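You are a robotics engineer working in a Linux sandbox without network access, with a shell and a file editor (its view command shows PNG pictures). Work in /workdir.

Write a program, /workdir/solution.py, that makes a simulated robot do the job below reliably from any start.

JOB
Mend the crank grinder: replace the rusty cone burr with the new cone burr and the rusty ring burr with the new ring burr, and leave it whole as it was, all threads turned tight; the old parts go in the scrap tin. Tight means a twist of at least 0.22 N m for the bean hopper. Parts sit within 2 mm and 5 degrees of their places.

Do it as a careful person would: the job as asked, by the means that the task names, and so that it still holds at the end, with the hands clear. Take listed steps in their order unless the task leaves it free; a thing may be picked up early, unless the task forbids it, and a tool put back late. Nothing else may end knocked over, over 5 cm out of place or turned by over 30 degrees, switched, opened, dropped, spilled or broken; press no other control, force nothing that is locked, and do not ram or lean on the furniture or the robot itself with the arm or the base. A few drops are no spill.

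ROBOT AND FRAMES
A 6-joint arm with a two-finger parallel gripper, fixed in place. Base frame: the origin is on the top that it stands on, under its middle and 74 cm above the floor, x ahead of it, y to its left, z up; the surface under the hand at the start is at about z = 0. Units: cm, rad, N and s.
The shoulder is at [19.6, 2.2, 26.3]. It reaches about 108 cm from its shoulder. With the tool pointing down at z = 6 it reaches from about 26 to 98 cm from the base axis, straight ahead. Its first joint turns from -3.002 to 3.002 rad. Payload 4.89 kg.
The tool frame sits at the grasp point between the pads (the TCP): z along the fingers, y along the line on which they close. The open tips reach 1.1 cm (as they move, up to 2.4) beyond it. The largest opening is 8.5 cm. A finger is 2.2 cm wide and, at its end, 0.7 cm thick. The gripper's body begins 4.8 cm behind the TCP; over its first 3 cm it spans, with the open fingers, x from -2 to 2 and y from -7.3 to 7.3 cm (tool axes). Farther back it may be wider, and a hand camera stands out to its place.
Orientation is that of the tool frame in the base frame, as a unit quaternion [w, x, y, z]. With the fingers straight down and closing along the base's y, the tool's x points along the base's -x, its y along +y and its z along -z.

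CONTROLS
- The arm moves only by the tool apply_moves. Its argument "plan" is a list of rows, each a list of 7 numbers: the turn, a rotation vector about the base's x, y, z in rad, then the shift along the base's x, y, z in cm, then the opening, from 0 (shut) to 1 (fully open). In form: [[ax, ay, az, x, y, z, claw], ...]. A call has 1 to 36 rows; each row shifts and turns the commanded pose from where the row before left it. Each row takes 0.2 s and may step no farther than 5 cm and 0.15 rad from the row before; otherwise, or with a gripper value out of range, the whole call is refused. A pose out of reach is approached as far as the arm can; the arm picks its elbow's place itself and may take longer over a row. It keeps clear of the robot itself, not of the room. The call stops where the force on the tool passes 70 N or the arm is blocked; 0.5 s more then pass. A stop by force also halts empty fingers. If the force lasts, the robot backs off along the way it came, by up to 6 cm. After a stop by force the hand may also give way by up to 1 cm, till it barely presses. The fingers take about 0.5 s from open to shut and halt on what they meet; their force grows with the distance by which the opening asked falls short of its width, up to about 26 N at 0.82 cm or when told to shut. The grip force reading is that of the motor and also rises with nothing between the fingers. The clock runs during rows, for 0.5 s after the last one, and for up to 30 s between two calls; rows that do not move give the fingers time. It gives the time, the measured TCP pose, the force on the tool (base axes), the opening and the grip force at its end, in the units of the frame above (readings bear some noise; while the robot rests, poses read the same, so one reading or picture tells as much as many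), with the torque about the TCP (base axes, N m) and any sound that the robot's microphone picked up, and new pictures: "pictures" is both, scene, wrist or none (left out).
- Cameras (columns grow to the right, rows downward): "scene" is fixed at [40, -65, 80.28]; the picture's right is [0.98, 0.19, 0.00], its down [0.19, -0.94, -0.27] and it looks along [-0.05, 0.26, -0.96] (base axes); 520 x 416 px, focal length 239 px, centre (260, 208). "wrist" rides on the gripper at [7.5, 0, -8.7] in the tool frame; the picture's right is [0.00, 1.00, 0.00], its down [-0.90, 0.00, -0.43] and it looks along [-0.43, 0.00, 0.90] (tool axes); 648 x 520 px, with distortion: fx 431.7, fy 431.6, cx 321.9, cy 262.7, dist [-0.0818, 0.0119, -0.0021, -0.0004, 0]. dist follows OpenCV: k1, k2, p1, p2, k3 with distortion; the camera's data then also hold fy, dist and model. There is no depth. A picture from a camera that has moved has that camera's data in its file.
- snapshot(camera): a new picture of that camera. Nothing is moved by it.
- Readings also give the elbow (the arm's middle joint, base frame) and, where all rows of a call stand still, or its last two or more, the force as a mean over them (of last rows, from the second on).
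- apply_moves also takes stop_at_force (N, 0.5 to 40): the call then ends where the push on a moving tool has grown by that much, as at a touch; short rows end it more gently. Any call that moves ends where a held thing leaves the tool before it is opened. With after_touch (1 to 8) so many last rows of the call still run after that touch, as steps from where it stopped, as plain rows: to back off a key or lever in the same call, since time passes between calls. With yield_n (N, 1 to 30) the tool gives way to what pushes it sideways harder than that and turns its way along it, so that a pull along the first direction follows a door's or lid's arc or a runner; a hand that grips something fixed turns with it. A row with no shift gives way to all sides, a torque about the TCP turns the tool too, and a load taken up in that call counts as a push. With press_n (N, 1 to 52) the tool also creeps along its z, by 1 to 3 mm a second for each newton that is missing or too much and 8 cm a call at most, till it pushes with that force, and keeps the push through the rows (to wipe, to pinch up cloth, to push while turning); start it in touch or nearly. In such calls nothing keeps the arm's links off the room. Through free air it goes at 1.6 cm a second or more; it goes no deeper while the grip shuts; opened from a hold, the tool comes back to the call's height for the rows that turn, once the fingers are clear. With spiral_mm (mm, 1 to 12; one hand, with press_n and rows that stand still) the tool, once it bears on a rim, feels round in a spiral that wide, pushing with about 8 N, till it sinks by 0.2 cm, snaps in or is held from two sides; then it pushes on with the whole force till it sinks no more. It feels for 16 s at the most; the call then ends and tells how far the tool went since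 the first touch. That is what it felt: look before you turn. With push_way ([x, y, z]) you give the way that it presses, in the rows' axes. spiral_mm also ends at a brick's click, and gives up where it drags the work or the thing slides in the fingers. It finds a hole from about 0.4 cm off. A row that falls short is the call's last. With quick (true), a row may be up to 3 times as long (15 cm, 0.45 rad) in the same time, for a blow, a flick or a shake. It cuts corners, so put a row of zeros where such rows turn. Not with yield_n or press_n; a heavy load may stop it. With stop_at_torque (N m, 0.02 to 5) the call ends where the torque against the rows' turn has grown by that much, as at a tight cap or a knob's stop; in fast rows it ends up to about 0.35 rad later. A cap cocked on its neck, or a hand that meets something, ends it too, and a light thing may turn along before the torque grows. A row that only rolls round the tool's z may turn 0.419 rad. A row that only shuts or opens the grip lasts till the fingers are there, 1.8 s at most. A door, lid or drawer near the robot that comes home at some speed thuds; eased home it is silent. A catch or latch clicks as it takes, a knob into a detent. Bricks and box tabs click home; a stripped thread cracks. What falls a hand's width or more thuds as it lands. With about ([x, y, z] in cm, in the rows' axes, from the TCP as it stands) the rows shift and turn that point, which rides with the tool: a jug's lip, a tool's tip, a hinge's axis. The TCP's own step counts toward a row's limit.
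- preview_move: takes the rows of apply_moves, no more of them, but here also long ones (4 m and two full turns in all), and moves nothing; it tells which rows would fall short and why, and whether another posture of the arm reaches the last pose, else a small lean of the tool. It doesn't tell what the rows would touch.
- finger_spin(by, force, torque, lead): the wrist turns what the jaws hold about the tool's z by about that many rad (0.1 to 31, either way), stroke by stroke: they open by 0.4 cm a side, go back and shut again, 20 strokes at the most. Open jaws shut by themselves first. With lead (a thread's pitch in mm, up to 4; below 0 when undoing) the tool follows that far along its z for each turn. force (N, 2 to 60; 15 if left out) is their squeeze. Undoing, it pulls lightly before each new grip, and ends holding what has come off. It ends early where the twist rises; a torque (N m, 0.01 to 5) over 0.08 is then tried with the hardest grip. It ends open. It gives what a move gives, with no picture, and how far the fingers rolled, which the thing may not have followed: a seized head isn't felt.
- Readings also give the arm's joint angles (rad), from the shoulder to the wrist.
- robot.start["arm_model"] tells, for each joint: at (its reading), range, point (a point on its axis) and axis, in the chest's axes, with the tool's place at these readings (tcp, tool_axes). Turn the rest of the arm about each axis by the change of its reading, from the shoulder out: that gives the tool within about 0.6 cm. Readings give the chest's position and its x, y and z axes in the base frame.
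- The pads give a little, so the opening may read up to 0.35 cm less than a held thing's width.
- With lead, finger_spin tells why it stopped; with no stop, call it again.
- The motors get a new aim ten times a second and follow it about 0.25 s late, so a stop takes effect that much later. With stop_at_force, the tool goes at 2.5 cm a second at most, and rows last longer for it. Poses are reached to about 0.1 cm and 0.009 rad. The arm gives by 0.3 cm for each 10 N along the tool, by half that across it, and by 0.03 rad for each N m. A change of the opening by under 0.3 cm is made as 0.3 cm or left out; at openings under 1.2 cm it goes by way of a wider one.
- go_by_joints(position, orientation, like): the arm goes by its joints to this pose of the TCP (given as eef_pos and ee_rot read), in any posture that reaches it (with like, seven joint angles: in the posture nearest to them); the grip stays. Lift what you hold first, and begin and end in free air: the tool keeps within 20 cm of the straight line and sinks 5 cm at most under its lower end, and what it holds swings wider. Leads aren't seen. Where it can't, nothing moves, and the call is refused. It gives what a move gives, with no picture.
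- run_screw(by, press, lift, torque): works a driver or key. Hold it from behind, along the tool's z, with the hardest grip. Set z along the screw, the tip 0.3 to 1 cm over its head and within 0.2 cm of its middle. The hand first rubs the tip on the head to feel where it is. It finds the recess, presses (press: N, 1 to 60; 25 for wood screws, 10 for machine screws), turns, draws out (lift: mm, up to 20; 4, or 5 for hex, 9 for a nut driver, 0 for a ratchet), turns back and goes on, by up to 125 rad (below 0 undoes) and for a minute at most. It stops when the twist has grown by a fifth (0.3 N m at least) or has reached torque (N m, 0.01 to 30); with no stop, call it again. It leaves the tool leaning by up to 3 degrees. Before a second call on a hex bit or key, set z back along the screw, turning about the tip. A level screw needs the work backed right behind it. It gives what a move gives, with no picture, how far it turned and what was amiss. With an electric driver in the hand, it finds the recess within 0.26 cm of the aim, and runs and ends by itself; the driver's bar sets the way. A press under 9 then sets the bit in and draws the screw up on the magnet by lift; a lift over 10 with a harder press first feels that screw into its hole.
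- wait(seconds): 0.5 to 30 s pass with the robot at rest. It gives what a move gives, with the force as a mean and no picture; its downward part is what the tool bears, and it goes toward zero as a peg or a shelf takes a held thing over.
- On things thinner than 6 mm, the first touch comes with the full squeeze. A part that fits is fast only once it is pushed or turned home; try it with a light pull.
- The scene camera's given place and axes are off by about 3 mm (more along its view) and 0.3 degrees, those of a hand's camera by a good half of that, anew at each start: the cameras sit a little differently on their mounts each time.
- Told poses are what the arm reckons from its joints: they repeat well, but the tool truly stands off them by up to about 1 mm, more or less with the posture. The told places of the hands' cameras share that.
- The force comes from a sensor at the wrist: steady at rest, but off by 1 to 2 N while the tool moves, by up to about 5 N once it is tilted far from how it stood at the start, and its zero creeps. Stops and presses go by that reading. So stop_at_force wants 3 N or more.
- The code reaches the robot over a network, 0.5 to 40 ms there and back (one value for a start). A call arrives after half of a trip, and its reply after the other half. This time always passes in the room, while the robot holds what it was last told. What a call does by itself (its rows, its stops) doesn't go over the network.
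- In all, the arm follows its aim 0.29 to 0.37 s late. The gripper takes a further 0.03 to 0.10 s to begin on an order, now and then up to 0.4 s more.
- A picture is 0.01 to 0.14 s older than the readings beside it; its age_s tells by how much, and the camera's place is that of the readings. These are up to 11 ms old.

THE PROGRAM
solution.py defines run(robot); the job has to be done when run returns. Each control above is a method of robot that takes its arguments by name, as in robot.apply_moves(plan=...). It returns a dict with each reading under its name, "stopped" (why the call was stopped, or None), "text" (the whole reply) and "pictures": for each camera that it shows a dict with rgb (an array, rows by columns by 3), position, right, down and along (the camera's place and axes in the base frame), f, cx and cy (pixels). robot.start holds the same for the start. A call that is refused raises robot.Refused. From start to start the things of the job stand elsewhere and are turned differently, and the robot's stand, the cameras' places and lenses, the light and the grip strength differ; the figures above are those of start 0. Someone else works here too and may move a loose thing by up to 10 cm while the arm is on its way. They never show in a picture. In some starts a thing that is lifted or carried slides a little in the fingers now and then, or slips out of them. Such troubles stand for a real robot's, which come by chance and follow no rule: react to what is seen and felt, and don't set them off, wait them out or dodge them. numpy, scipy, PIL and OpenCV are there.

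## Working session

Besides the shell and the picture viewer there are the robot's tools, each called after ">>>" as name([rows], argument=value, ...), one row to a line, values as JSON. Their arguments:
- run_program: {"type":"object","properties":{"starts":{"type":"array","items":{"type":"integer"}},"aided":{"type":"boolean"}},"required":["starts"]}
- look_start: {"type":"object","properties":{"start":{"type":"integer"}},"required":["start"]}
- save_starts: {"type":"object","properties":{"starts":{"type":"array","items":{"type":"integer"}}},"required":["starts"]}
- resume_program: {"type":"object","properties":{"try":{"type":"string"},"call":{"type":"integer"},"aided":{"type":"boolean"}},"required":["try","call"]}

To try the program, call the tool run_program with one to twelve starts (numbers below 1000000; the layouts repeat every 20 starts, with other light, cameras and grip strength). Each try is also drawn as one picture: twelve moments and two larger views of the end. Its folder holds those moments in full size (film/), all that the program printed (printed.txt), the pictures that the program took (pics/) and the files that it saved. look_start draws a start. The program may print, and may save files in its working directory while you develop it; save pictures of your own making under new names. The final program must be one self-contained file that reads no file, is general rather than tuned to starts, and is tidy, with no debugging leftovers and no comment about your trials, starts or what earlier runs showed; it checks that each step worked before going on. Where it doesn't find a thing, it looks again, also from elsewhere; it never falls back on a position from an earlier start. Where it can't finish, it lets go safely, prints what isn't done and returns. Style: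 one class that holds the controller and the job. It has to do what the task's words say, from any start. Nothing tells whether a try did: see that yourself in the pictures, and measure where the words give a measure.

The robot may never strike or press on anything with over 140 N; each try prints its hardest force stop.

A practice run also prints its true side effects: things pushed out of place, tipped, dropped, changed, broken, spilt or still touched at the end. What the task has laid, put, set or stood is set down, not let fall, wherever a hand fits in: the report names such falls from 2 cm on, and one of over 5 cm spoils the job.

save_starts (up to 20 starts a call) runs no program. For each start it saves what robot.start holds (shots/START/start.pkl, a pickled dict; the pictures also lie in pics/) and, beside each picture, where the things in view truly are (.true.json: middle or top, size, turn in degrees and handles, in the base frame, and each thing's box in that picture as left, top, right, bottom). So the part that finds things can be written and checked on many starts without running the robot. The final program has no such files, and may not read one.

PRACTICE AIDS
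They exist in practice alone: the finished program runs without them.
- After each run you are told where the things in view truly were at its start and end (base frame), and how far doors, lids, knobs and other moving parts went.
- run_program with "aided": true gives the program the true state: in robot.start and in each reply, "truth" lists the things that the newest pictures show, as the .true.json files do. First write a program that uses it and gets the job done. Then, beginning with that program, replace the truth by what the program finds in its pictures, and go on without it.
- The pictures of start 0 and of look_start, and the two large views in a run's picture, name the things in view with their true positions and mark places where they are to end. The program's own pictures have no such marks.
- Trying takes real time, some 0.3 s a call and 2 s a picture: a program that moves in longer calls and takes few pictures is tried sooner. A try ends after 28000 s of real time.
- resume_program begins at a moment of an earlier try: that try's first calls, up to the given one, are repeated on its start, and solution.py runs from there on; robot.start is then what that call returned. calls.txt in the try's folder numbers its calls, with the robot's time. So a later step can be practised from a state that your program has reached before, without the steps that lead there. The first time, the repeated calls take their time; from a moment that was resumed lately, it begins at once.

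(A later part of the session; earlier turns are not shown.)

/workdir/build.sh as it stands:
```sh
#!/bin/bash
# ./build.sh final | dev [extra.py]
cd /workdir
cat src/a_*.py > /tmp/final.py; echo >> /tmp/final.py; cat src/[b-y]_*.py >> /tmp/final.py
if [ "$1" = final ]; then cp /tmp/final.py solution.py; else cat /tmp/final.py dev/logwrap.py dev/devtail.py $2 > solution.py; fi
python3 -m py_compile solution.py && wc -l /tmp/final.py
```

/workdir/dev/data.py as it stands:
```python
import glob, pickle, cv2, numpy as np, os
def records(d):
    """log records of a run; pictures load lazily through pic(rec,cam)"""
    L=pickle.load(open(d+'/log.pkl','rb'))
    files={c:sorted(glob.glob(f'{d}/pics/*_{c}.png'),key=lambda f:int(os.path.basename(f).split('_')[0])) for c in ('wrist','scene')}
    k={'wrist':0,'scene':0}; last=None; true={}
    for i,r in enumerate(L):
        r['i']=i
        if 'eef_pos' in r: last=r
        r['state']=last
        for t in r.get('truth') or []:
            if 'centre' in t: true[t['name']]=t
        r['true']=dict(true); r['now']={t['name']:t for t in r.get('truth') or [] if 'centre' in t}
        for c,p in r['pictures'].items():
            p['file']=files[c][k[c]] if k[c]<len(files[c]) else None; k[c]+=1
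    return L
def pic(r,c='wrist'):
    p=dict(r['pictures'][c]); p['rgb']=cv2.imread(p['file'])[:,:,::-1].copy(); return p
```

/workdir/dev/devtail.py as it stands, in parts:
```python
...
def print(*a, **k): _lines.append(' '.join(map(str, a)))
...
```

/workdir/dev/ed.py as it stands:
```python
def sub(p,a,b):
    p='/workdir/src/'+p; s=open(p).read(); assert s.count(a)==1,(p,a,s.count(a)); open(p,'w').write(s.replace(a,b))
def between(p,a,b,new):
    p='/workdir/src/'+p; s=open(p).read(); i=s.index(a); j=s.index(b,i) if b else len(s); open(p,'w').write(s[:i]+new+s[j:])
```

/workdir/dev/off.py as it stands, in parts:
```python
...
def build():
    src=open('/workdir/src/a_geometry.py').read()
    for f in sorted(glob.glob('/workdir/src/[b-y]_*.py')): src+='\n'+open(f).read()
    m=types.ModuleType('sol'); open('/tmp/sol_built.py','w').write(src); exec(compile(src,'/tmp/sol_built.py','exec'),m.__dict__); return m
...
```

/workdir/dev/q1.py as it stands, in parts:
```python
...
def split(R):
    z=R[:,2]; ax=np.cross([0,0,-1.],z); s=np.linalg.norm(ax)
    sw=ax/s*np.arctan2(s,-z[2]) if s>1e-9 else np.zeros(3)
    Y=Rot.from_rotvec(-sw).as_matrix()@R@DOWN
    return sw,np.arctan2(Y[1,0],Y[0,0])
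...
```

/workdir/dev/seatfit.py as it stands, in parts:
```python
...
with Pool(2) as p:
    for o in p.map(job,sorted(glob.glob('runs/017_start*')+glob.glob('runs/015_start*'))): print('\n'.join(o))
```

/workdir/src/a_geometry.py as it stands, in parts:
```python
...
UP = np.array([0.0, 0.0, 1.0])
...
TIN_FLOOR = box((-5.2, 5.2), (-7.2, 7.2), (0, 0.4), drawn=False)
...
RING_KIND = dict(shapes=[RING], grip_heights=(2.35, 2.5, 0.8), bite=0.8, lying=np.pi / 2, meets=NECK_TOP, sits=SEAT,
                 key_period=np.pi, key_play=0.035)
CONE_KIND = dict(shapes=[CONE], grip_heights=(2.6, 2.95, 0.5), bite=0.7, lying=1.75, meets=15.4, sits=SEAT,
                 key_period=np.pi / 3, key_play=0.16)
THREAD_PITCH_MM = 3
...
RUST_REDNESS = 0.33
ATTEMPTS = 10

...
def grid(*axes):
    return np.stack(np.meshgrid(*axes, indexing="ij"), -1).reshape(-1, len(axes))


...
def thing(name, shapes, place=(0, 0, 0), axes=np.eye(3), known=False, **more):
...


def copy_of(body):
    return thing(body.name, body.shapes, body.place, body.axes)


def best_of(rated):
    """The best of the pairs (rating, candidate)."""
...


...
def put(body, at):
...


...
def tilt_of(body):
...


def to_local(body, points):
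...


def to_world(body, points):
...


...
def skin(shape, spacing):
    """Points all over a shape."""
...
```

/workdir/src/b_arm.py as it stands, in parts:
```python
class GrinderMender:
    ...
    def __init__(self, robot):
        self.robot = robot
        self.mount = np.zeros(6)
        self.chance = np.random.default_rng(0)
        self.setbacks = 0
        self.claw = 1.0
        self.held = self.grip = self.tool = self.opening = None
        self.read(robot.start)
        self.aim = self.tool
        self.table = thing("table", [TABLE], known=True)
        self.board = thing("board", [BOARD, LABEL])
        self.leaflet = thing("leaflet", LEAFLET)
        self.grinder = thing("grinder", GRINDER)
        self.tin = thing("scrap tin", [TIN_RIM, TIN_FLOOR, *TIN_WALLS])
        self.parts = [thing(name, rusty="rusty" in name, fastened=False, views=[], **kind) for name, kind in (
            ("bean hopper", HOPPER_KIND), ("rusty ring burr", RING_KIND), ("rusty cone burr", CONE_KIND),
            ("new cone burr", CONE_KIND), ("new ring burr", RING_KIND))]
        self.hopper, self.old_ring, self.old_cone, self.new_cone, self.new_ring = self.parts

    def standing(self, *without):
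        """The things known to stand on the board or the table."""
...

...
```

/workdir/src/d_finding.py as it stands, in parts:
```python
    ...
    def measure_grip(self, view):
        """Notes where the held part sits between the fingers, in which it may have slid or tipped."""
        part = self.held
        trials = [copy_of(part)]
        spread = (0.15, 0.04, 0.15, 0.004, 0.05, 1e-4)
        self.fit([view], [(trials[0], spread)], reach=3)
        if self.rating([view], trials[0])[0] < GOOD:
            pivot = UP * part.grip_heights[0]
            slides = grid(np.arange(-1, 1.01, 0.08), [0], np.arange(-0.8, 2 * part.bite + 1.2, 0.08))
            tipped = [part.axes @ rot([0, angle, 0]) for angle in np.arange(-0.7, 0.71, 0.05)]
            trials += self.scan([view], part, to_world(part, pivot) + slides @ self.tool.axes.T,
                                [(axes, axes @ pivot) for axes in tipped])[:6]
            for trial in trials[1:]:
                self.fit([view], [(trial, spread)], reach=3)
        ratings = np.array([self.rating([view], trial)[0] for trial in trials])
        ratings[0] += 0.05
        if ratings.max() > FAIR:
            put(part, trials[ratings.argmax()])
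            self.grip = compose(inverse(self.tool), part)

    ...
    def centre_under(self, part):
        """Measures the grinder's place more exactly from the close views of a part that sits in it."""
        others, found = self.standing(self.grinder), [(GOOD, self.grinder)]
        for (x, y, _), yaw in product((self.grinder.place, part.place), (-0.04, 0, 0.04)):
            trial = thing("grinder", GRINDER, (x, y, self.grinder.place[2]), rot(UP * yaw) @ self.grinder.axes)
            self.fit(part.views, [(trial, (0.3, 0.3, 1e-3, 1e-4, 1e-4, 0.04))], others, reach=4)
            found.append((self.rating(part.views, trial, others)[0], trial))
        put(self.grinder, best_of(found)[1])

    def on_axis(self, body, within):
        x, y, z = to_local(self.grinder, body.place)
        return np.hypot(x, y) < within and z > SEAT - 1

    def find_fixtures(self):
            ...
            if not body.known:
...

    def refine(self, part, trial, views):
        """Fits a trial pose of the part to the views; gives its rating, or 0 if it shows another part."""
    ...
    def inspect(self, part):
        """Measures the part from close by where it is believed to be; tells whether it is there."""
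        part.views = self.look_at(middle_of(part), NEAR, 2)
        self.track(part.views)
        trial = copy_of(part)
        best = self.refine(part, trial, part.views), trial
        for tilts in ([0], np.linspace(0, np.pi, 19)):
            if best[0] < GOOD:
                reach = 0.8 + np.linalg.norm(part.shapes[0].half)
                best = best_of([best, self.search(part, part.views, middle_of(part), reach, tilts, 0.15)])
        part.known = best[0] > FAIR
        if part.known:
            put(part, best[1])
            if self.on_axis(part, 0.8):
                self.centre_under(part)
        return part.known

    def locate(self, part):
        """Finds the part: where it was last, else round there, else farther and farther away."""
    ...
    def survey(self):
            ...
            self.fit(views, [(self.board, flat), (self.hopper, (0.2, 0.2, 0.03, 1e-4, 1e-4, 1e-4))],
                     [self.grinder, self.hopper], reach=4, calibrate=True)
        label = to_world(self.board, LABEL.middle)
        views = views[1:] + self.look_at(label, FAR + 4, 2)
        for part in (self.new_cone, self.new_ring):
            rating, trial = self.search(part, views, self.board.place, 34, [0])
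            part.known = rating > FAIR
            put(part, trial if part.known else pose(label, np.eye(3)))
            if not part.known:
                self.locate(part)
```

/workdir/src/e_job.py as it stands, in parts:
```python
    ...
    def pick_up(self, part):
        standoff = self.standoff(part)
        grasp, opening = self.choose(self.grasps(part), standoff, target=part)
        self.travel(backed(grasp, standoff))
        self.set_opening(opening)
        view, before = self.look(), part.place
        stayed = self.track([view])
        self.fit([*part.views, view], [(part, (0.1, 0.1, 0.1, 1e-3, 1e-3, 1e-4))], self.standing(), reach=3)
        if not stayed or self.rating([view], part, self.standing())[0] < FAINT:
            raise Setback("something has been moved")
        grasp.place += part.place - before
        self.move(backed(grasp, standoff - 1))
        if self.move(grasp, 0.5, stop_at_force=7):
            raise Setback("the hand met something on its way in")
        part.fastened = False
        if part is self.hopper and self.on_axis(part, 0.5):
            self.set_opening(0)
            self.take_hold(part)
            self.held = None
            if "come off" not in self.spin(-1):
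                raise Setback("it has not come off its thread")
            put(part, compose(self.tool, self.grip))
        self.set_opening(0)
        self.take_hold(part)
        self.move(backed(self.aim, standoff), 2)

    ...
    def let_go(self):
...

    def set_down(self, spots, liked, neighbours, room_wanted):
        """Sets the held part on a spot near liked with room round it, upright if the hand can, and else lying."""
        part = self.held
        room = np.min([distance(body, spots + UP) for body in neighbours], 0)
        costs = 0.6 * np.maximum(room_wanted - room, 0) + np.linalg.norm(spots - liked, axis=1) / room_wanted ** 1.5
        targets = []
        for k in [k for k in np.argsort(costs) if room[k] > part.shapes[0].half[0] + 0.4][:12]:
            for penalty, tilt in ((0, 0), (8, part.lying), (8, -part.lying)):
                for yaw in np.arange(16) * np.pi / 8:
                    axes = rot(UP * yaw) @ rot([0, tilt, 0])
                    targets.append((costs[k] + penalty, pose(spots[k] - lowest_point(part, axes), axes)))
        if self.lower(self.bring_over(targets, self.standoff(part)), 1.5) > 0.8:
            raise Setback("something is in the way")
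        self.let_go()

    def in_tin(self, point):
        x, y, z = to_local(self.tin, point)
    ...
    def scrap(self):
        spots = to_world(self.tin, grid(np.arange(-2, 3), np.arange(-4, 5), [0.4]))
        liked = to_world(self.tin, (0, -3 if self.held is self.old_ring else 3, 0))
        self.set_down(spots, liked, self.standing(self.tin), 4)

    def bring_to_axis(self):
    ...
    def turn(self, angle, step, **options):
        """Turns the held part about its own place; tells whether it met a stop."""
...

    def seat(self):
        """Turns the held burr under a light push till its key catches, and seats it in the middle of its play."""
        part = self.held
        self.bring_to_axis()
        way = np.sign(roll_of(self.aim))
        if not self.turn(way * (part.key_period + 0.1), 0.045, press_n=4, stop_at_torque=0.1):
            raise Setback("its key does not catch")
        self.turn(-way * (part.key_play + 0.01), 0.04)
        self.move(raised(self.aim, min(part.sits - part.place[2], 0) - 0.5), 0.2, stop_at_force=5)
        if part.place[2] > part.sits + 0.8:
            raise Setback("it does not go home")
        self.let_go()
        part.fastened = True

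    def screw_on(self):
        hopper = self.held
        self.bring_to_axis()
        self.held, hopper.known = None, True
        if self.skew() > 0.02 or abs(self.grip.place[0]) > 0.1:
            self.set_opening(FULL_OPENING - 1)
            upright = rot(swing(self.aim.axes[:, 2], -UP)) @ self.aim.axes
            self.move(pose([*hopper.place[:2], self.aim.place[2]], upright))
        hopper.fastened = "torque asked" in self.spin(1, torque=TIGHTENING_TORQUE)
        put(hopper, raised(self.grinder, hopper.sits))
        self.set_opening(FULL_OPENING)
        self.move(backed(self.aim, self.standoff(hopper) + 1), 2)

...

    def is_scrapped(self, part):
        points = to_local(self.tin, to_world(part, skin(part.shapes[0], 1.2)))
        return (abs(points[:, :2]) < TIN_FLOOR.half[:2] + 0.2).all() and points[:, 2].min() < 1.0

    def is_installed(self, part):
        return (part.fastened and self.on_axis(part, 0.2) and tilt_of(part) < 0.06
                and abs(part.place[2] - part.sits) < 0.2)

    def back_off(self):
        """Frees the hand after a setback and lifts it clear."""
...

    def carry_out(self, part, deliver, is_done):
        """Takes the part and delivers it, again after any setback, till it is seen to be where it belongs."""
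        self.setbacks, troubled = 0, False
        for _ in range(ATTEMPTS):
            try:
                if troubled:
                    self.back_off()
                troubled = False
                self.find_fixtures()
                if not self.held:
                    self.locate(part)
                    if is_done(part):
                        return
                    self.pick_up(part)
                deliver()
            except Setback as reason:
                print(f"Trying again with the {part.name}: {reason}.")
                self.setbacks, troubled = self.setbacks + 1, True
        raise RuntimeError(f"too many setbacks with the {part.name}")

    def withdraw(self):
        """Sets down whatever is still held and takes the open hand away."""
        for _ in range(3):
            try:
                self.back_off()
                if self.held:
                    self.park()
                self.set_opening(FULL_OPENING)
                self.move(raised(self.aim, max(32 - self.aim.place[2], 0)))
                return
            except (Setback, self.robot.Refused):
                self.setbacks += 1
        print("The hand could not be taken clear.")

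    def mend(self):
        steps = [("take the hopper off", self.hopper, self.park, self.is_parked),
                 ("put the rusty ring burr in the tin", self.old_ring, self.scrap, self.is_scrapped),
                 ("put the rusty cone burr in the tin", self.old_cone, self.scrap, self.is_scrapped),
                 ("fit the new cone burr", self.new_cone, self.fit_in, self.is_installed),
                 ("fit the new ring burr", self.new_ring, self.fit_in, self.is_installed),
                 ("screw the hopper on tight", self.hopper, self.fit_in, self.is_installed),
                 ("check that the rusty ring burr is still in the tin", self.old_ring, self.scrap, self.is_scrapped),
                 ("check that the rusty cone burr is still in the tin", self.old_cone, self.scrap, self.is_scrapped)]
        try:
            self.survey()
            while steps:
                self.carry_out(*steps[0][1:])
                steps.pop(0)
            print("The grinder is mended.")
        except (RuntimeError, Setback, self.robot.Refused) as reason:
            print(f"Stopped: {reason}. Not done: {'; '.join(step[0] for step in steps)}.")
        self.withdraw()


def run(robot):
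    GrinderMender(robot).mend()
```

```bash
cd /workdir && for s in 017_start0 017_start3 015_start1 017_start9; do echo == $s; grep "new ring" runs/$s/trace.txt | grep -v "survey\|search\|pick_up" | cut -c1-170; done; echo; grep "new cone" runs/017_start6/trace.txt | grep -v "survey\|search\|pick_up" | cut -c1-170; grep -h "turn:new cone" runs/017*/trace.txt | cut -c1-150
```

```text
== 017_start0
  [211 t422 c0.4] inspect:new ring True 0.70 G[-23.5   2.2   2.5] z 1.02 err [ 0.03 -0.01 -0.08] tilt 0/0 yaw -154.0
  [224 t438 c0.0] measure_grip:new ring 0.65 grip [-0.06  0.01  3.75] skew 0.4 err [ 0.05 -0.08 -0.08] tilt 1/0 yaw 176.0
  [227 t444 c0.0] lower:new ring above -0.82 z 14.08 err [ 0.04 -0.08 -0.12] tilt 0/0 yaw 176.0
  [228 t450 c0.0] turn:new ring 3.24 True roll -0.650 z 13.99 Tz -0.02 err [ 0.07 -0.05 -0.21] tilt 0/0 yaw -111.0
  [229 t452 c0.0] turn:new ring -0.05 False roll -0.602 z 13.97 Tz 0.0 err [ 0.07 -0.06 -0.13] tilt 0/0 yaw -113.0
  [240 t464 c0.6] inspect:new ring True 0.76 G[-0.  -0.1 15.6] z 14.08 err [ 0.02 -0.1  -0.12] tilt 0/0 yaw -113.0 | grinder err [ 0.   -0.05 -0.05] tilt 0/0 yaw -45.0 of
  [253 t478 c0.0] measure_grip:new ring 0.64 grip [-0.04  0.02  3.72] skew 0.7 err [ 0.04 -0.11 -0.09] tilt 1/0 yaw -128.0
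  [256 t484 c0.0] lower:new ring above -0.80 z 14.10 err [ 0.06 -0.14 -0.1 ] tilt 0/0 yaw -128.0
  [257 t492 c0.0] turn:new ring 3.24 True roll -0.824 z 13.89 Tz -0.02 err [ 0.03  0.   -0.11] tilt 0/0 yaw -44.0
  [258 t493 c0.0] turn:new ring -0.05 False roll -0.776 z 13.93 Tz -0.02 err [ 0.03 -0.01 -0.17] tilt 0/0 yaw -47.0
  [269 t506 c0.5] inspect:new ring True 0.72 G[-0.1 -0.1 15. ] z 13.52 err [-0.02 -0.07 -0.08] tilt 0/0 yaw -46.0 | grinder err [ 0.05 -0.09 -0.05] tilt 0/0 yaw -45.0 off
== 017_start3
  [170 t394 c0.4] inspect:new ring True 0.76 G[-16.3 -10.8   2.5] z 1.04 err [ 0.03 -0.02 -0.06] tilt 0/0 yaw -26.0
  [183 t410 c0.0] measure_grip:new ring 0.74 grip [-0.02  0.05  3.72] skew 0.6 err [ 0.07 -0.04 -0.01] tilt 1/0 yaw -26.0
  [186 t416 c0.0] lower:new ring above -0.78 z 14.12 err [ 0.1  -0.04 -0.08] tilt 0/1 yaw -26.0
  [187 t421 c0.0] turn:new ring 3.24 True roll 0.071 z 14.02 Tz 0.03 err [ 0.08  0.03 -0.08] tilt 0/0 yaw 8.0
  [188 t422 c0.0] turn:new ring -0.05 False roll 0.116 z 14.02 Tz 0.01 err [ 0.08  0.02 -0.08] tilt 0/0 yaw 5.0
  [199 t434 c0.6] inspect:new ring True 0.81 G[-0.7 -0.1 15.7] z 14.17 err [ 0.04  0.02 -0.03] tilt 0/0 yaw 5.0 | grinder err [ 0.01  0.08 -0.05] tilt 0/0 yaw -83.0 off [
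  [211 t448 c0.0] measure_grip:new ring 0.70 grip [-0.06  0.05  3.81] skew 0.3 err [ 0.09  0.03 -0.02] tilt 0/0 yaw 5.0
  [214 t453 c0.0] lower:new ring above -0.77 z 14.13 err [ 0.05  0.03 -0.07] tilt 0/0 yaw 6.0
  [216 t464 c0.0] turn:new ring -3.24 True roll 1.016 z 13.62 Tz 0.02 err [-0.02 -0.1  -0.28] tilt 0/0 yaw -83.0
  [217 t465 c0.0] turn:new ring 0.05 False roll 0.976 z 13.67 Tz -0.19 err [-0.01 -0.09 -0.23] tilt 0/0 yaw -81.0
  [228 t478 c0.5] inspect:new ring True 0.81 G[-0.7 -0.1 15.1] z 13.55 err [ 0.05 -0.04 -0.05] tilt 0/0 yaw -81.0 | grinder err [-0.21 -0.17 -0.05] tilt 0/0 yaw -83.0 off
  [241 t493 c0.0] measure_grip:new ring 0.72 grip [-0.03 -0.02  3.75] skew 0.2 err [-0.04  0.04 -0.02] tilt 0/0 yaw -142.0
  [244 t498 c0.0] lower:new ring above -0.02 z 14.88 err [ 0.02 -0.01 -0.02] tilt 0/1 yaw -143.0
  [245 t502 c0.3] bring_to_axis:new ring SPIRAL z 13.97 err [-0.03 -0.   -0.23] tilt 0/0 yaw -146.0 time: 502.1
  [246 t508 c0.0] turn:new ring 3.24 True roll -0.449 z 13.66 Tz 0.02 err [ 0.02 -0.02 -0.34] tilt 0/0 yaw -83.0
  [247 t509 c0.0] turn:new ring -0.05 False roll -0.409 z 13.71 Tz 0.3 err [ 0.03 -0.11 -0.29] tilt 0/0 yaw -85.0
  [258 t522 c0.5] inspect:new ring True 0.75 G[-0.7 -0.  15.1] z 13.59 err [ 0.07  0.04 -0.01] tilt 0/0 yaw -83.0 | grinder err [ 0.02 -0.05 -0.05] tilt 0/0 yaw -82.0 off
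== 015_start1
== 017_start9
  [192 t384 c0.4] inspect:new ring True 0.71 G[-22.4   6.3   2.6] z 1.15 err [-0.02 -0.07  0.05] tilt 0/0 yaw -143.0
  [205 t401 c0.0] measure_grip:new ring 0.71 grip [-0.08  0.05  3.8 ] skew 0.9 err [-0.02 -0.04  0.  ] tilt 1/0 yaw -158.0
  [208 t407 c0.0] lower:new ring above -0.74 z 14.16 err [-0.02 -0.08 -0.04] tilt 0/1 yaw -159.0
  [210 t417 c0.0] turn:new ring -3.24 True roll 1.399 z 13.76 Tz 0.01 err [-0.17 -0.14 -0.14] tilt 0/1 yaw 89.0
  [211 t418 c0.0] turn:new ring 0.05 False roll 1.353 z 13.78 Tz -0.01 err [-0.06 -0.14 -0.12] tilt 0/1 yaw 92.0
  [222 t433 c0.6] inspect:new ring True 0.80 G[-0.2 -0.1 15.1] z 13.64 err [ 0.01 -0.05  0.04] tilt 0/0 yaw 91.0 | grinder err [ 0.33 -0.08 -0.05] tilt 0/0 yaw -90.0 off 
  [235 t448 c0.0] measure_grip:new ring 0.72 grip [-0.08  0.04  3.75] skew 1.0 err [ 0.06 -0.11  0.02] tilt 1/0 yaw 107.0
  [238 t453 c0.0] lower:new ring above 0.04 z 14.94 err [ 0.06 -0.11 -0.06] tilt 0/1 yaw 106.0
  [239 t458 c0.3] bring_to_axis:new ring SPIRAL z 14.36 err [-0.05  0.   -0.04] tilt 1/7 yaw 107.0 time: 457.7
  [240 t460 c0.0] turn:new ring -3.24 True roll -0.255 z 13.97 Tz 0.0 err [-0.01 -0.07 -0.03] tilt 1/2 yaw 89.0
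  [241 t461 c0.0] turn:new ring 0.05 False roll -0.303 z 14.01 Tz -0.02 err [ 0.   -0.07 -0.09] tilt 1/2 yaw 92.0
  [252 t474 c0.6] inspect:new ring True 0.77 G[-0.2 -0.  15.1] z 13.60 err [-0.06 -0.06  0.  ] tilt 0/0 yaw 91.0 | grinder err [ 0.01 -0.13 -0.05] tilt 0/0 yaw -90.0 off 

  [128 t301 c0.4] inspect:new cone True 0.73 G[-7.8 13.4  2.8] z 1.12 err [-0.08 -0.    0.02] tilt 0/0 yaw 64.0
  [141 t316 c0.0] measure_grip:new cone 0.61 grip [-0.03 -0.04  4.33] skew 0.1 err [-0.05 -0.04  0.02] tilt 0/0 yaw 19.0
  [144 t322 c0.0] lower:new cone above -0.32 z 15.08 err [ 0.02  0.02 -0.02] tilt 0/0 yaw 19.0
  [145 t327 c0.0] turn:new cone -1.15 False roll 0.534 z 14.16 Tz 0.09 err [ 0.01  0.03 -0.04] tilt 0/0 yaw -40.0
Trying again with the new cone burr: its key does not catch.
  [150 t332 c0.0] measure_grip:new cone 0.63 grip [-0.08 -0.04  4.33] skew 0.2 err [-0.04 -0.01 -0.02] tilt 0/0 yaw -64.0
  [153 t337 c0.0] lower:new cone above -0.32 z 15.08 err [-0.12 -0.07 -0.02] tilt 0/0 yaw -63.0
  [154 t342 c0.0] turn:new cone 1.15 True roll 0.209 z 14.12 Tz -0.01 err [-0.01 -0.02 -0.08] tilt 0/0 yaw -22.0
  [155 t343 c0.0] turn:new cone -0.17 False roll 0.384 z 14.14 Tz 0.0 err [-0.03 -0.1  -0.06] tilt 0/0 yaw -32.0
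  [166 t359 c0.7] inspect:new cone True 0.75 G[-0.1 -0.1 15.4] z 13.68 err [-0.03  0.06  0.08] tilt 0/0 yaw -32.0 | grinder err [-0.04  0.07 -0.05] tilt 0/0 yaw -90.0 off
  [192 t395 c0.0] turn:new cone 1.15 True roll 1.338 z 13.54 Tz -0.01 err [ 0.04 -0.08 -0.06] tilt 0/0 yaw 83.0
  [193 t397 c0.0] turn:new cone -0.17 False roll 1.511 z 13.54 Tz 0.0 err [ 0.04  0.01 -0.06] tilt 0/0 yaw 73.0
  [147 t330 c0.0] turn:new cone -1.15 True roll 0.094 z 14.41 Tz 0.04 err [-0.04 -0.01 -0.09] tilt 0/0 yaw 23.0
  [148 t331 c0.0] turn:new cone 0.17 False roll -0.083 z 14.42 Tz 0.02 err [-0.04 -0.   -0.08] tilt 0/0 yaw 33.0
  [151 t368 c0.0] turn:new cone 1.15 True roll 0.158 z 14.22 Tz 0.01 err [ 0.04 -0.02  0.02] tilt 0/0 yaw 165.0
  [152 t370 c0.0] turn:new cone -0.17 False roll 0.324 z 14.22 Tz 0.01 err [ 0.05 -0.02  0.02] tilt 0/0 yaw 155.0
  [145 t328 c0.0] turn:new cone -1.15 True roll 0.160 z 14.50 Tz -0.01 err [ 0.06  0.04 -0.1 ] tilt 0/1 yaw -112.0
  [146 t330 c0.0] turn:new cone 0.17 False roll -0.015 z 14.52 Tz 0.0 err [-0.04  0.05 -0.08] tilt 0/1 yaw -102.0
  [189 t391 c0.0] turn:new cone -1.15 True roll 0.095 z 14.10 Tz 0.01 err [-0.08  0.05 -0.1 ] tilt 0/0 yaw -158.0
  [190 t393 c0.0] turn:new cone 0.17 False roll -0.080 z 14.12 Tz 0.0 err [-0.07  0.05 -0.08] tilt 0/0 yaw -148.0
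  [145 t327 c0.0] turn:new cone -1.15 False roll 0.534 z 14.16 Tz 0.09 err [ 0.01  0.03 -0.04] tilt 0/0 yaw -40.0
  [154 t342 c0.0] turn:new cone 1.15 True roll 0.209 z 14.12 Tz -0.01 err [-0.01 -0.02 -0.08] tilt 0/0 yaw -22.0
  [155 t343 c0.0] turn:new cone -0.17 False roll 0.384 z 14.14 Tz 0.0 err [-0.03 -0.1  -0.06] tilt 0/0 yaw -32.0
  [147 t341 c0.0] turn:new cone 1.15 True roll 0.293 z 14.28 Tz -0.02 err [-0.04 -0.04 -0.02] tilt 0/0 yaw 82.0
  [148 t342 c0.0] turn:new cone -0.17 False roll 0.461 z 14.31 Tz 0.0 err [-0.05 -0.03  0.01] tilt 0/0 yaw 73.0
  [173 t360 c0.0] turn:new cone -1.15 True roll -0.463 z 13.66 Tz 0.01 err [ 0.03 -0.12  0.06] tilt 0/0 yaw -98.0
  [174 t361 c0.0] turn:new cone 0.17 False roll -0.634 z 13.66 Tz 0.0 err [ 0.01 -0.11  0.06] tilt 0/0 yaw -88.0grep: runs/015_start1/trace.txt: No such file or directory
```

```bash
cd /workdir && cat dev/show.py; python3 dev/show.py 017_start0 225 231 'new ring burr'; python3 dev/show.py 017_start3 184 190 'new ring burr'; ./py - <<'E'
from data import *
for s,i in (('017_start0',228),('017_start3',187),('017_start0',257),('017_start3',216)):
    print(records('runs/'+s)[i]['text'][:600]); print()
E
```

```text
import pickle,sys,numpy as np
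np.set_printoptions(precision=2,suppress=True,linewidth=220)
L=pickle.load(open(f'runs/{sys.argv[1]}/log.pkl','rb'))
a,b=int(sys.argv[2]),int(sys.argv[3]); names=sys.argv[4:]
for i,r in enumerate(L[a:b+1],a):
    if r['call']=='preview_move':
        if 'every row' not in r['text']: print(i,'preview',r['text'][:200])
        continue
    kw={k:v for k,v in r['kw'].items() if k!='plan'}
    p=np.array(r['kw'].get('plan',[[0]*7]))
    print(i,r['call'][:6],r['tag'][:22],'n',len(p),'sum',p[:,:6].sum(0),'cl %.2f'%p[-1,6],kw,'| t',r.get('time'),'pos',r.get('eef_pos'),'F',r.get('contact_force'),'T',r.get('ft_torque'),'w',r.get('width'),(r['stopped'] or '')[:70], [l for l in r['text'].split('\n') if 'sound' in l.lower() or 'heard' in l.lower()])
    for t in r.get('truth') or []:
        if any(n in t['name'] for n in names): print('       ',t['name'],t.get('centre'),'yaw',t.get('yaw'),'tilt',t.get('tilt'))
225 apply_ lower:new ring burr n 1 sum [ 0.01 -0.    0.   -0.04  0.04 -0.3 ] cl 0.00 {} | t 439.0 pos [53.31, -18.73, 22.96] F [-0.5, -0.1, -0.6] T [0.02, -0.08, -0.01] w 4.28  []
        new ring burr [53.3, -18.7, 20.8] yaw 176.0 tilt 1
226 apply_ lower:new ring burr n 8 sum [-0.    0.   -0.   -0.01 -0.02 -3.61] cl 0.00 {'stop_at_force': 6} | t 441.1 pos [53.33, -18.74, 19.32] F [-0.5, -0.1, -0.3] T [0.01, -0.08, 0.0] w 4.28  []
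        new ring burr [53.3, -18.7, 17.1] yaw 176.0 tilt 1
227 apply_ lower:new ring burr n 12 sum [-0.    0.    0.   -0.02 -0.02 -2.39] cl 0.00 {'stop_at_force': 5} | t 443.8 pos [53.31, -18.75, 17.83] F [-0.7, 0.3, 1.9] T [0.01, 0.0, -0.02] w 4.28 stopped in row 10: the force on the tool changed by as much as was ask []
        new ring burr [53.3, -18.7, 15.7] yaw 176.0 tilt 0
228 apply_ turn:new ring burr n 36 sum [ 0.    0.    1.6   0.01 -0.06  0.  ] cl 0.00 {'press_n': 4, 'stop_at_torque': 0.1} | t 450.5 pos [53.32, -18.77, 17.74] F [-0.3, 0.2, -0.6] T [-0.02, -0.05, -0.02] w 4.28 stopped in row 32: the torque grew by the amount asked; the commanded  []
        new ring burr [53.3, -18.7, 15.7] yaw -111.0 tilt 0
229 apply_ turn:new ring burr n 2 sum [ 0.    0.   -0.05 -0.    0.    0.  ] cl 0.00 {} | t 451.5 pos [53.32, -18.78, 17.72] F [-0.8, -0.1, 0.2] T [-0.02, -0.11, 0.0] w 4.28  []
        new ring burr [53.3, -18.7, 15.6] yaw -113.0 tilt 0
230 apply_  n 5 sum [ 0.    0.    0.    0.    0.   -0.87] cl 0.00 {'stop_at_force': 5} | t 452.6 pos [53.33, -18.78, 17.72] F [-0.7, 0.2, 1.3] T [-0.06, -0.03, -0.01] w 4.28 stopped in row 3: the force on the tool changed by as much as was aske []
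        new ring burr [53.3, -18.7, 15.6] yaw -113.0 tilt 0
231 apply_  n 1 sum [0. 0. 0. 0. 0. 0.] cl 0.64 {} | t 453.6 pos [53.33, -18.78, 17.71] F [-0.3, -0.1, 0.4] T [0.02, -0.04, 0.0] w 5.56  []
        new ring burr [53.3, -18.7, 15.7] yaw -113.0 tilt 0
184 apply_ lower:new ring burr n 1 sum [ 0.01 -0.    0.   -0.04  0.02 -0.3 ] cl 0.00 {} | t 411.1 pos [29.41, -55.42, 22.88] F [-0.3, -0.4, -1.6] T [0.05, -0.04, 0.02] w 4.31  []
        new ring burr [29.4, -55.4, 20.7] yaw -26.0 tilt 1
185 apply_ lower:new ring burr n 8 sum [-0.    0.    0.   -0.    0.01 -3.57] cl 0.00 {'stop_at_force': 6} | t 413.3 pos [29.42, -55.47, 19.29] F [0.0, -0.4, -1.6] T [0.07, 0.01, 0.03] w 4.31  []
        new ring burr [29.4, -55.4, 17.1] yaw -26.0 tilt 1
186 apply_ lower:new ring burr n 12 sum [-0.    0.    0.   -0.01  0.03 -2.39] cl 0.00 {'stop_at_force': 5} | t 415.9 pos [29.44, -55.43, 17.84] F [1.1, -0.2, -0.1] T [0.02, 0.1, 0.03] w 4.31 stopped in row 10: the force on the tool changed by as much as was ask []
        new ring burr [29.4, -55.4, 15.7] yaw -26.0 tilt 1
187 apply_ turn:new ring burr n 36 sum [ 0.   -0.    1.6   0.06 -0.07  0.  ] cl 0.00 {'press_n': 4, 'stop_at_torque': 0.1} | t 420.8 pos [29.43, -55.39, 17.74] F [0.6, -0.9, 0.2] T [0.02, 0.13, 0.03] w 4.31 stopped in row 16: the torque grew by the amount asked; the commanded  []
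        new ring burr [29.4, -55.4, 15.6] yaw 8.0 tilt 0
188 apply_ turn:new ring burr n 2 sum [ 0.   -0.   -0.04 -0.    0.    0.  ] cl 0.00 {} | t 421.9 pos [29.43, -55.39, 17.74] F [0.1, -0.3, -0.3] T [0.03, 0.0, 0.01] w 4.31  []
        new ring burr [29.4, -55.4, 15.6] yaw 5.0 tilt 0
189 apply_  n 5 sum [ 0.    0.    0.    0.    0.   -0.92] cl 0.00 {'stop_at_force': 5} | t 423.0 pos [29.43, -55.39, 17.74] F [-0.4, -0.1, 0.4] T [-0.01, -0.04, 0.0] w 4.31 stopped in row 3: the force on the tool changed by as much as was aske []
        new ring burr [29.4, -55.4, 15.6] yaw 5.0 tilt 0
190 apply_  n 1 sum [0. 0. 0. 0. 0. 0.] cl 0.65 {} | t 424.1 pos [29.43, -55.39, 17.73] F [-0.1, 0.0, -0.5] T [0.02, 0.0, 0.01] w 5.52  []
        new ring burr [29.4, -55.4, 15.7] yaw 5.0 tilt 0
time: 450.5
eef_pos: [53.32, -18.77, 17.74]
ee_rot: [-0.002, -0.003, 1.0, 0.001]
contact_force: [-0.3, 0.2, -0.6]
ft_torque: [-0.02, -0.05, -0.02]
width: 4.28
grip_force: 25.5
joint angles: [-0.644, 0.229, 0.0, 2.058, 2.283, 1.573, -0.649]
elbow: [14.11, -5.19, 67.69]
joints allow a turn about the tool's z of: [3.665, -2.269]
chest position: [-0.02, 0.0, 26.31]
chest axes: [[1.0, 0.0, 0.0], [0.0, 1.0, 0.0], [0.0, 0.0, 1.0]]
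stopped in row 32: the torque grew by the amount asked; the commanded pose is now the measured one

time: 420.8
eef_pos: [29.43, -55.39, 17.74]
ee_rot: [-0.004, 0.669, 0.743, 0.003]
contact_force: [0.6, -0.9, 0.2]
ft_torque: [0.02, 0.13, 0.03]
width: 4.31
grip_force: 29.6
joint angles: [-1.396, 0.417, 0.0, 1.785, 2.192, 1.569, 0.07]
elbow: [9.69, -16.79, 65.2]
joints allow a turn about the tool's z of: [2.967, -3.142]
chest position: [-0.0, 0.01, 26.29]
chest axes: [[1.0, 0.0, 0.0], [0.0, 1.0, 0.0], [0.0, 0.0, 1.0]]
stopped in row 16: the torque grew by the amount asked; the commanded pose is now the measured one

time: 492.4
eef_pos: [53.33, -18.73, 17.61]
ee_rot: [-0.004, -0.091, 0.996, 0.002]
contact_force: [-0.2, 0.2, -0.8]
ft_torque: [0.06, -0.08, -0.02]
width: 4.28
grip_force: 25.5
joint angles: [-0.642, 0.232, 0.0, 2.056, 2.279, 1.573, -0.824]
elbow: [14.29, -5.31, 67.7]
joints allow a turn about the tool's z of: [3.84, -2.094]
chest position: [-0.02, 0.0, 26.31]
chest axes: [[1.0, 0.0, 0.0], [0.0, 1.0, 0.0], [0.0, 0.0, 1.0]]
stopped in row 35: the torque grew by the amount asked; the commanded pose is now the measured one

time: 463.9
eef_pos: [29.38, -55.35, 17.43]
ee_rot: [-0.003, 0.935, 0.356, 0.003]
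contact_force: [0.8, -0.1, -1.3]
ft_torque: [0.02, 0.12, 0.02]
width: 4.28
grip_force: 29.2
joint angles: [-1.398, 0.419, 0.0, 1.792, 2.204, 1.566, 1.016]
elbow: [9.71, -16.89, 65.1]
joints allow a turn about the tool's z of: [1.92, -4.014]
chest position: [-0.0, 0.01, 26.29]
chest axes: [[1.0, 0.0, 0.0], [0.0, 1.0, 0.0], [0.0, 0.0, 1.0]]
stopped in row 3: the torque grew by the amount asked; the commanded pose is now the measured one
```

```bash
cd /workdir && ./py - <<'E'
from ed import *
sub('d_finding.py','''        put(self.grinder, best_of(found)[1])

    def on_axis''','''        put(self.grinder, best_of(found)[1])
        if self.on_axis(part, 0.15) and tilt_of(part) < 0.02:
            self.grinder.place[:2] = (self.grinder.place[:2] + part.place[:2]) / 2

    def on_axis''')
sub('d_finding.py','''        trial = copy_of(part)
        best = self.refine(part, trial, part.views), trial
        for tilts''','''        trials = [copy_of(part)]
        if self.on_axis(part, 0.8):
            trials += [thing(part.name, part.shapes, self.grinder.place + UP * (part.sits + height))
                       for height in (0, 0.5, 1.0, 1.5)]
        best = best_of([(self.refine(part, trial, part.views), trial) for trial in trials])
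        for tilts''')
sub('a_geometry.py','key_period=np.pi, key_play=0.035)','key_period=np.pi, key_play=0.035, key_torque=0.2)')
sub('a_geometry.py','key_period=np.pi / 3, key_play=0.16)','key_period=np.pi / 3, key_play=0.16, key_torque=0.1)')
sub('e_job.py','''        if not self.turn(way * (part.key_period + 0.1), 0.045, press_n=4, stop_at_torque=0.1):''','''        most = part.key_period + 2 * part.key_play + 0.1
        if not self.turn(way * most, 0.045, press_n=4, stop_at_torque=part.key_torque):''')
sub('e_job.py','abs(part.place[2] - part.sits) < 0.2)','abs(part.place[2] - part.sits) < 0.3)')
# one flag for "put there by the hand"
sub('b_arm.py','fastened=False','settled=False')
sub('e_job.py','        part.fastened = False\n','        part.settled = False\n')
sub('e_job.py','''        self.let_go()
        part.fastened = True
''','''        self.let_go()
        part.settled = True
''')
sub('e_job.py','hopper.fastened =','hopper.settled =')
sub('e_job.py','return (part.fastened and','return (part.settled and')
sub('e_job.py','''        spots = to_world(self.tin, grid(np.arange(-2, 3), np.arange(-4, 5), [0.4]))
        liked = to_world(self.tin, (0, -3 if self.held is self.old_ring else 3, 0))
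        self.set_down(spots, liked, self.standing(self.tin), 4)
''','''        part = self.held
        spots = to_world(self.tin, grid(np.arange(-2, 3), np.arange(-4, 5), [0.4]))
        liked = to_world(self.tin, (0, -3 if part is self.old_ring else 3, 0))
        self.set_down(spots, liked, self.standing(self.tin), 4)
        part.settled = True
''')
sub('e_job.py','''    def is_scrapped(self, part):
        points = to_local(self.tin, to_world(part, skin(part.shapes[0], 1.2)))
        return (abs(points[:, :2]) < TIN_FLOOR.half[:2] + 0.2).all() and points[:, 2].min() < 1.0
''','''    def is_scrapped(self, part):
        """Whether the part lies in the tin; one that fell in is set down anew, if the hand can take it."""
        points = to_local(self.tin, to_world(part, skin(part.shapes[0], 1.2)))
        inside = (abs(points[:, :2]) < TIN_FLOOR.half[:2] + 0.2).all() and points[:, 2].min() < 1.0
        return inside and (part.settled or self.setbacks > ATTEMPTS / 2)
''')
between('e_job.py','    def carry_out','    def withdraw','''    def advance(self, part, deliver, is_done):
        """Tells whether the part is seen to be where it belongs; if it is not, takes it and delivers it."""
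        self.find_fixtures()
        if not self.held:
            self.locate(part)
            if is_done(part):
                return True
            self.pick_up(part)
        deliver()
        return False

    def carry_out(self, task, action, *details):
        """Repeats the action, backing off after any setback, till it tells that the task is done."""
        self.setbacks, troubled = 0, False
        for _ in range(ATTEMPTS):
            try:
                if troubled:
                    self.back_off()
                troubled = False
                if action(*details):
                    return
            except Setback as reason:
                print(f"Trying again to {task}: {reason}.")
                self.setbacks, troubled = self.setbacks + 1, True
        raise RuntimeError("too many setbacks")

''')
between('e_job.py','    def mend','def run(robot)','''    def mend(self):
        steps = [("find the grinder and its parts", self.survey)] + [(task, self.advance, *how) for task, *how in (
            ("take the hopper off", self.hopper, self.park, self.is_parked),
            ("put the rusty ring burr in the tin", self.old_ring, self.scrap, self.is_scrapped),
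            ("put the rusty cone burr in the tin", self.old_cone, self.scrap, self.is_scrapped),
            ("fit the new cone burr", self.new_cone, self.fit_in, self.is_installed),
            ("fit the new ring burr", self.new_ring, self.fit_in, self.is_installed),
            ("screw the hopper on tight", self.hopper, self.fit_in, self.is_installed),
            ("check that the rusty ring burr is still in the tin", self.old_ring, self.scrap, self.is_scrapped),
            ("check that the rusty cone burr is still in the tin", self.old_cone, self.scrap, self.is_scrapped))]
        try:
            while steps:
                self.carry_out(*steps[0])
                steps.pop(0)
            print("The grinder is mended.")
        except (RuntimeError, self.robot.Refused) as reason:
            print(f"Stopped: {reason}. Not done: {'; '.join(step[0] for step in steps)}.")
        self.withdraw()


''')
sub('d_finding.py','''            if not part.known:
                self.locate(part)
''','''            if not part.known:
                self.locate(part)
        return True
''')
sub('a_geometry.py','ATTEMPTS = 10','ATTEMPTS = 14')
E
./build.sh dev; grep -c . solution.py; ./py - <<'E'
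from data import *
import collections
c=collections.Counter()
for run in sorted(glob.glob('runs/017_start*')):
    for r in records(run):
        for l in r.get('text','').split('\n'):
            k=l.split(':')[0]
            if k not in ('time','eef_pos','ee_rot','contact_force','ft_torque','width','grip_force','joint angles','elbow','chest position','chest axes') and r['call']!='preview_move': c[re.sub(r'[-\d.]+','#',l)[:130] if (re:=__import__('re')) else 0]+=1
for k,v in c.most_common(30): print(v,k)
E
```

```text
1205 /tmp/final.py
1109
1907 joints allow a turn about the tool's z of: [#, #]
694 mean force: [#, #, #]
82 stopped in row #: the force on the tool changed by as much as was asked; the commanded pose now lies on the row's line, as far alo
25 fingers rolled: #
25 strokes: #
24 stopped in row #: the torque grew by the amount asked; the commanded pose is now the measured one
8 stopped: it has come off its thread and is still held
8 stopped: the twist at the wrist rose to the torque asked for
5 the tool went since the first touch: [#, #, #]
4 stopped in row #: it sank and bears again, or is held from two sides; the commanded pose is now the measured one
2 heard: thud
2 stopped in row #: the held thing left the tool; the commanded pose is now the measured one
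```

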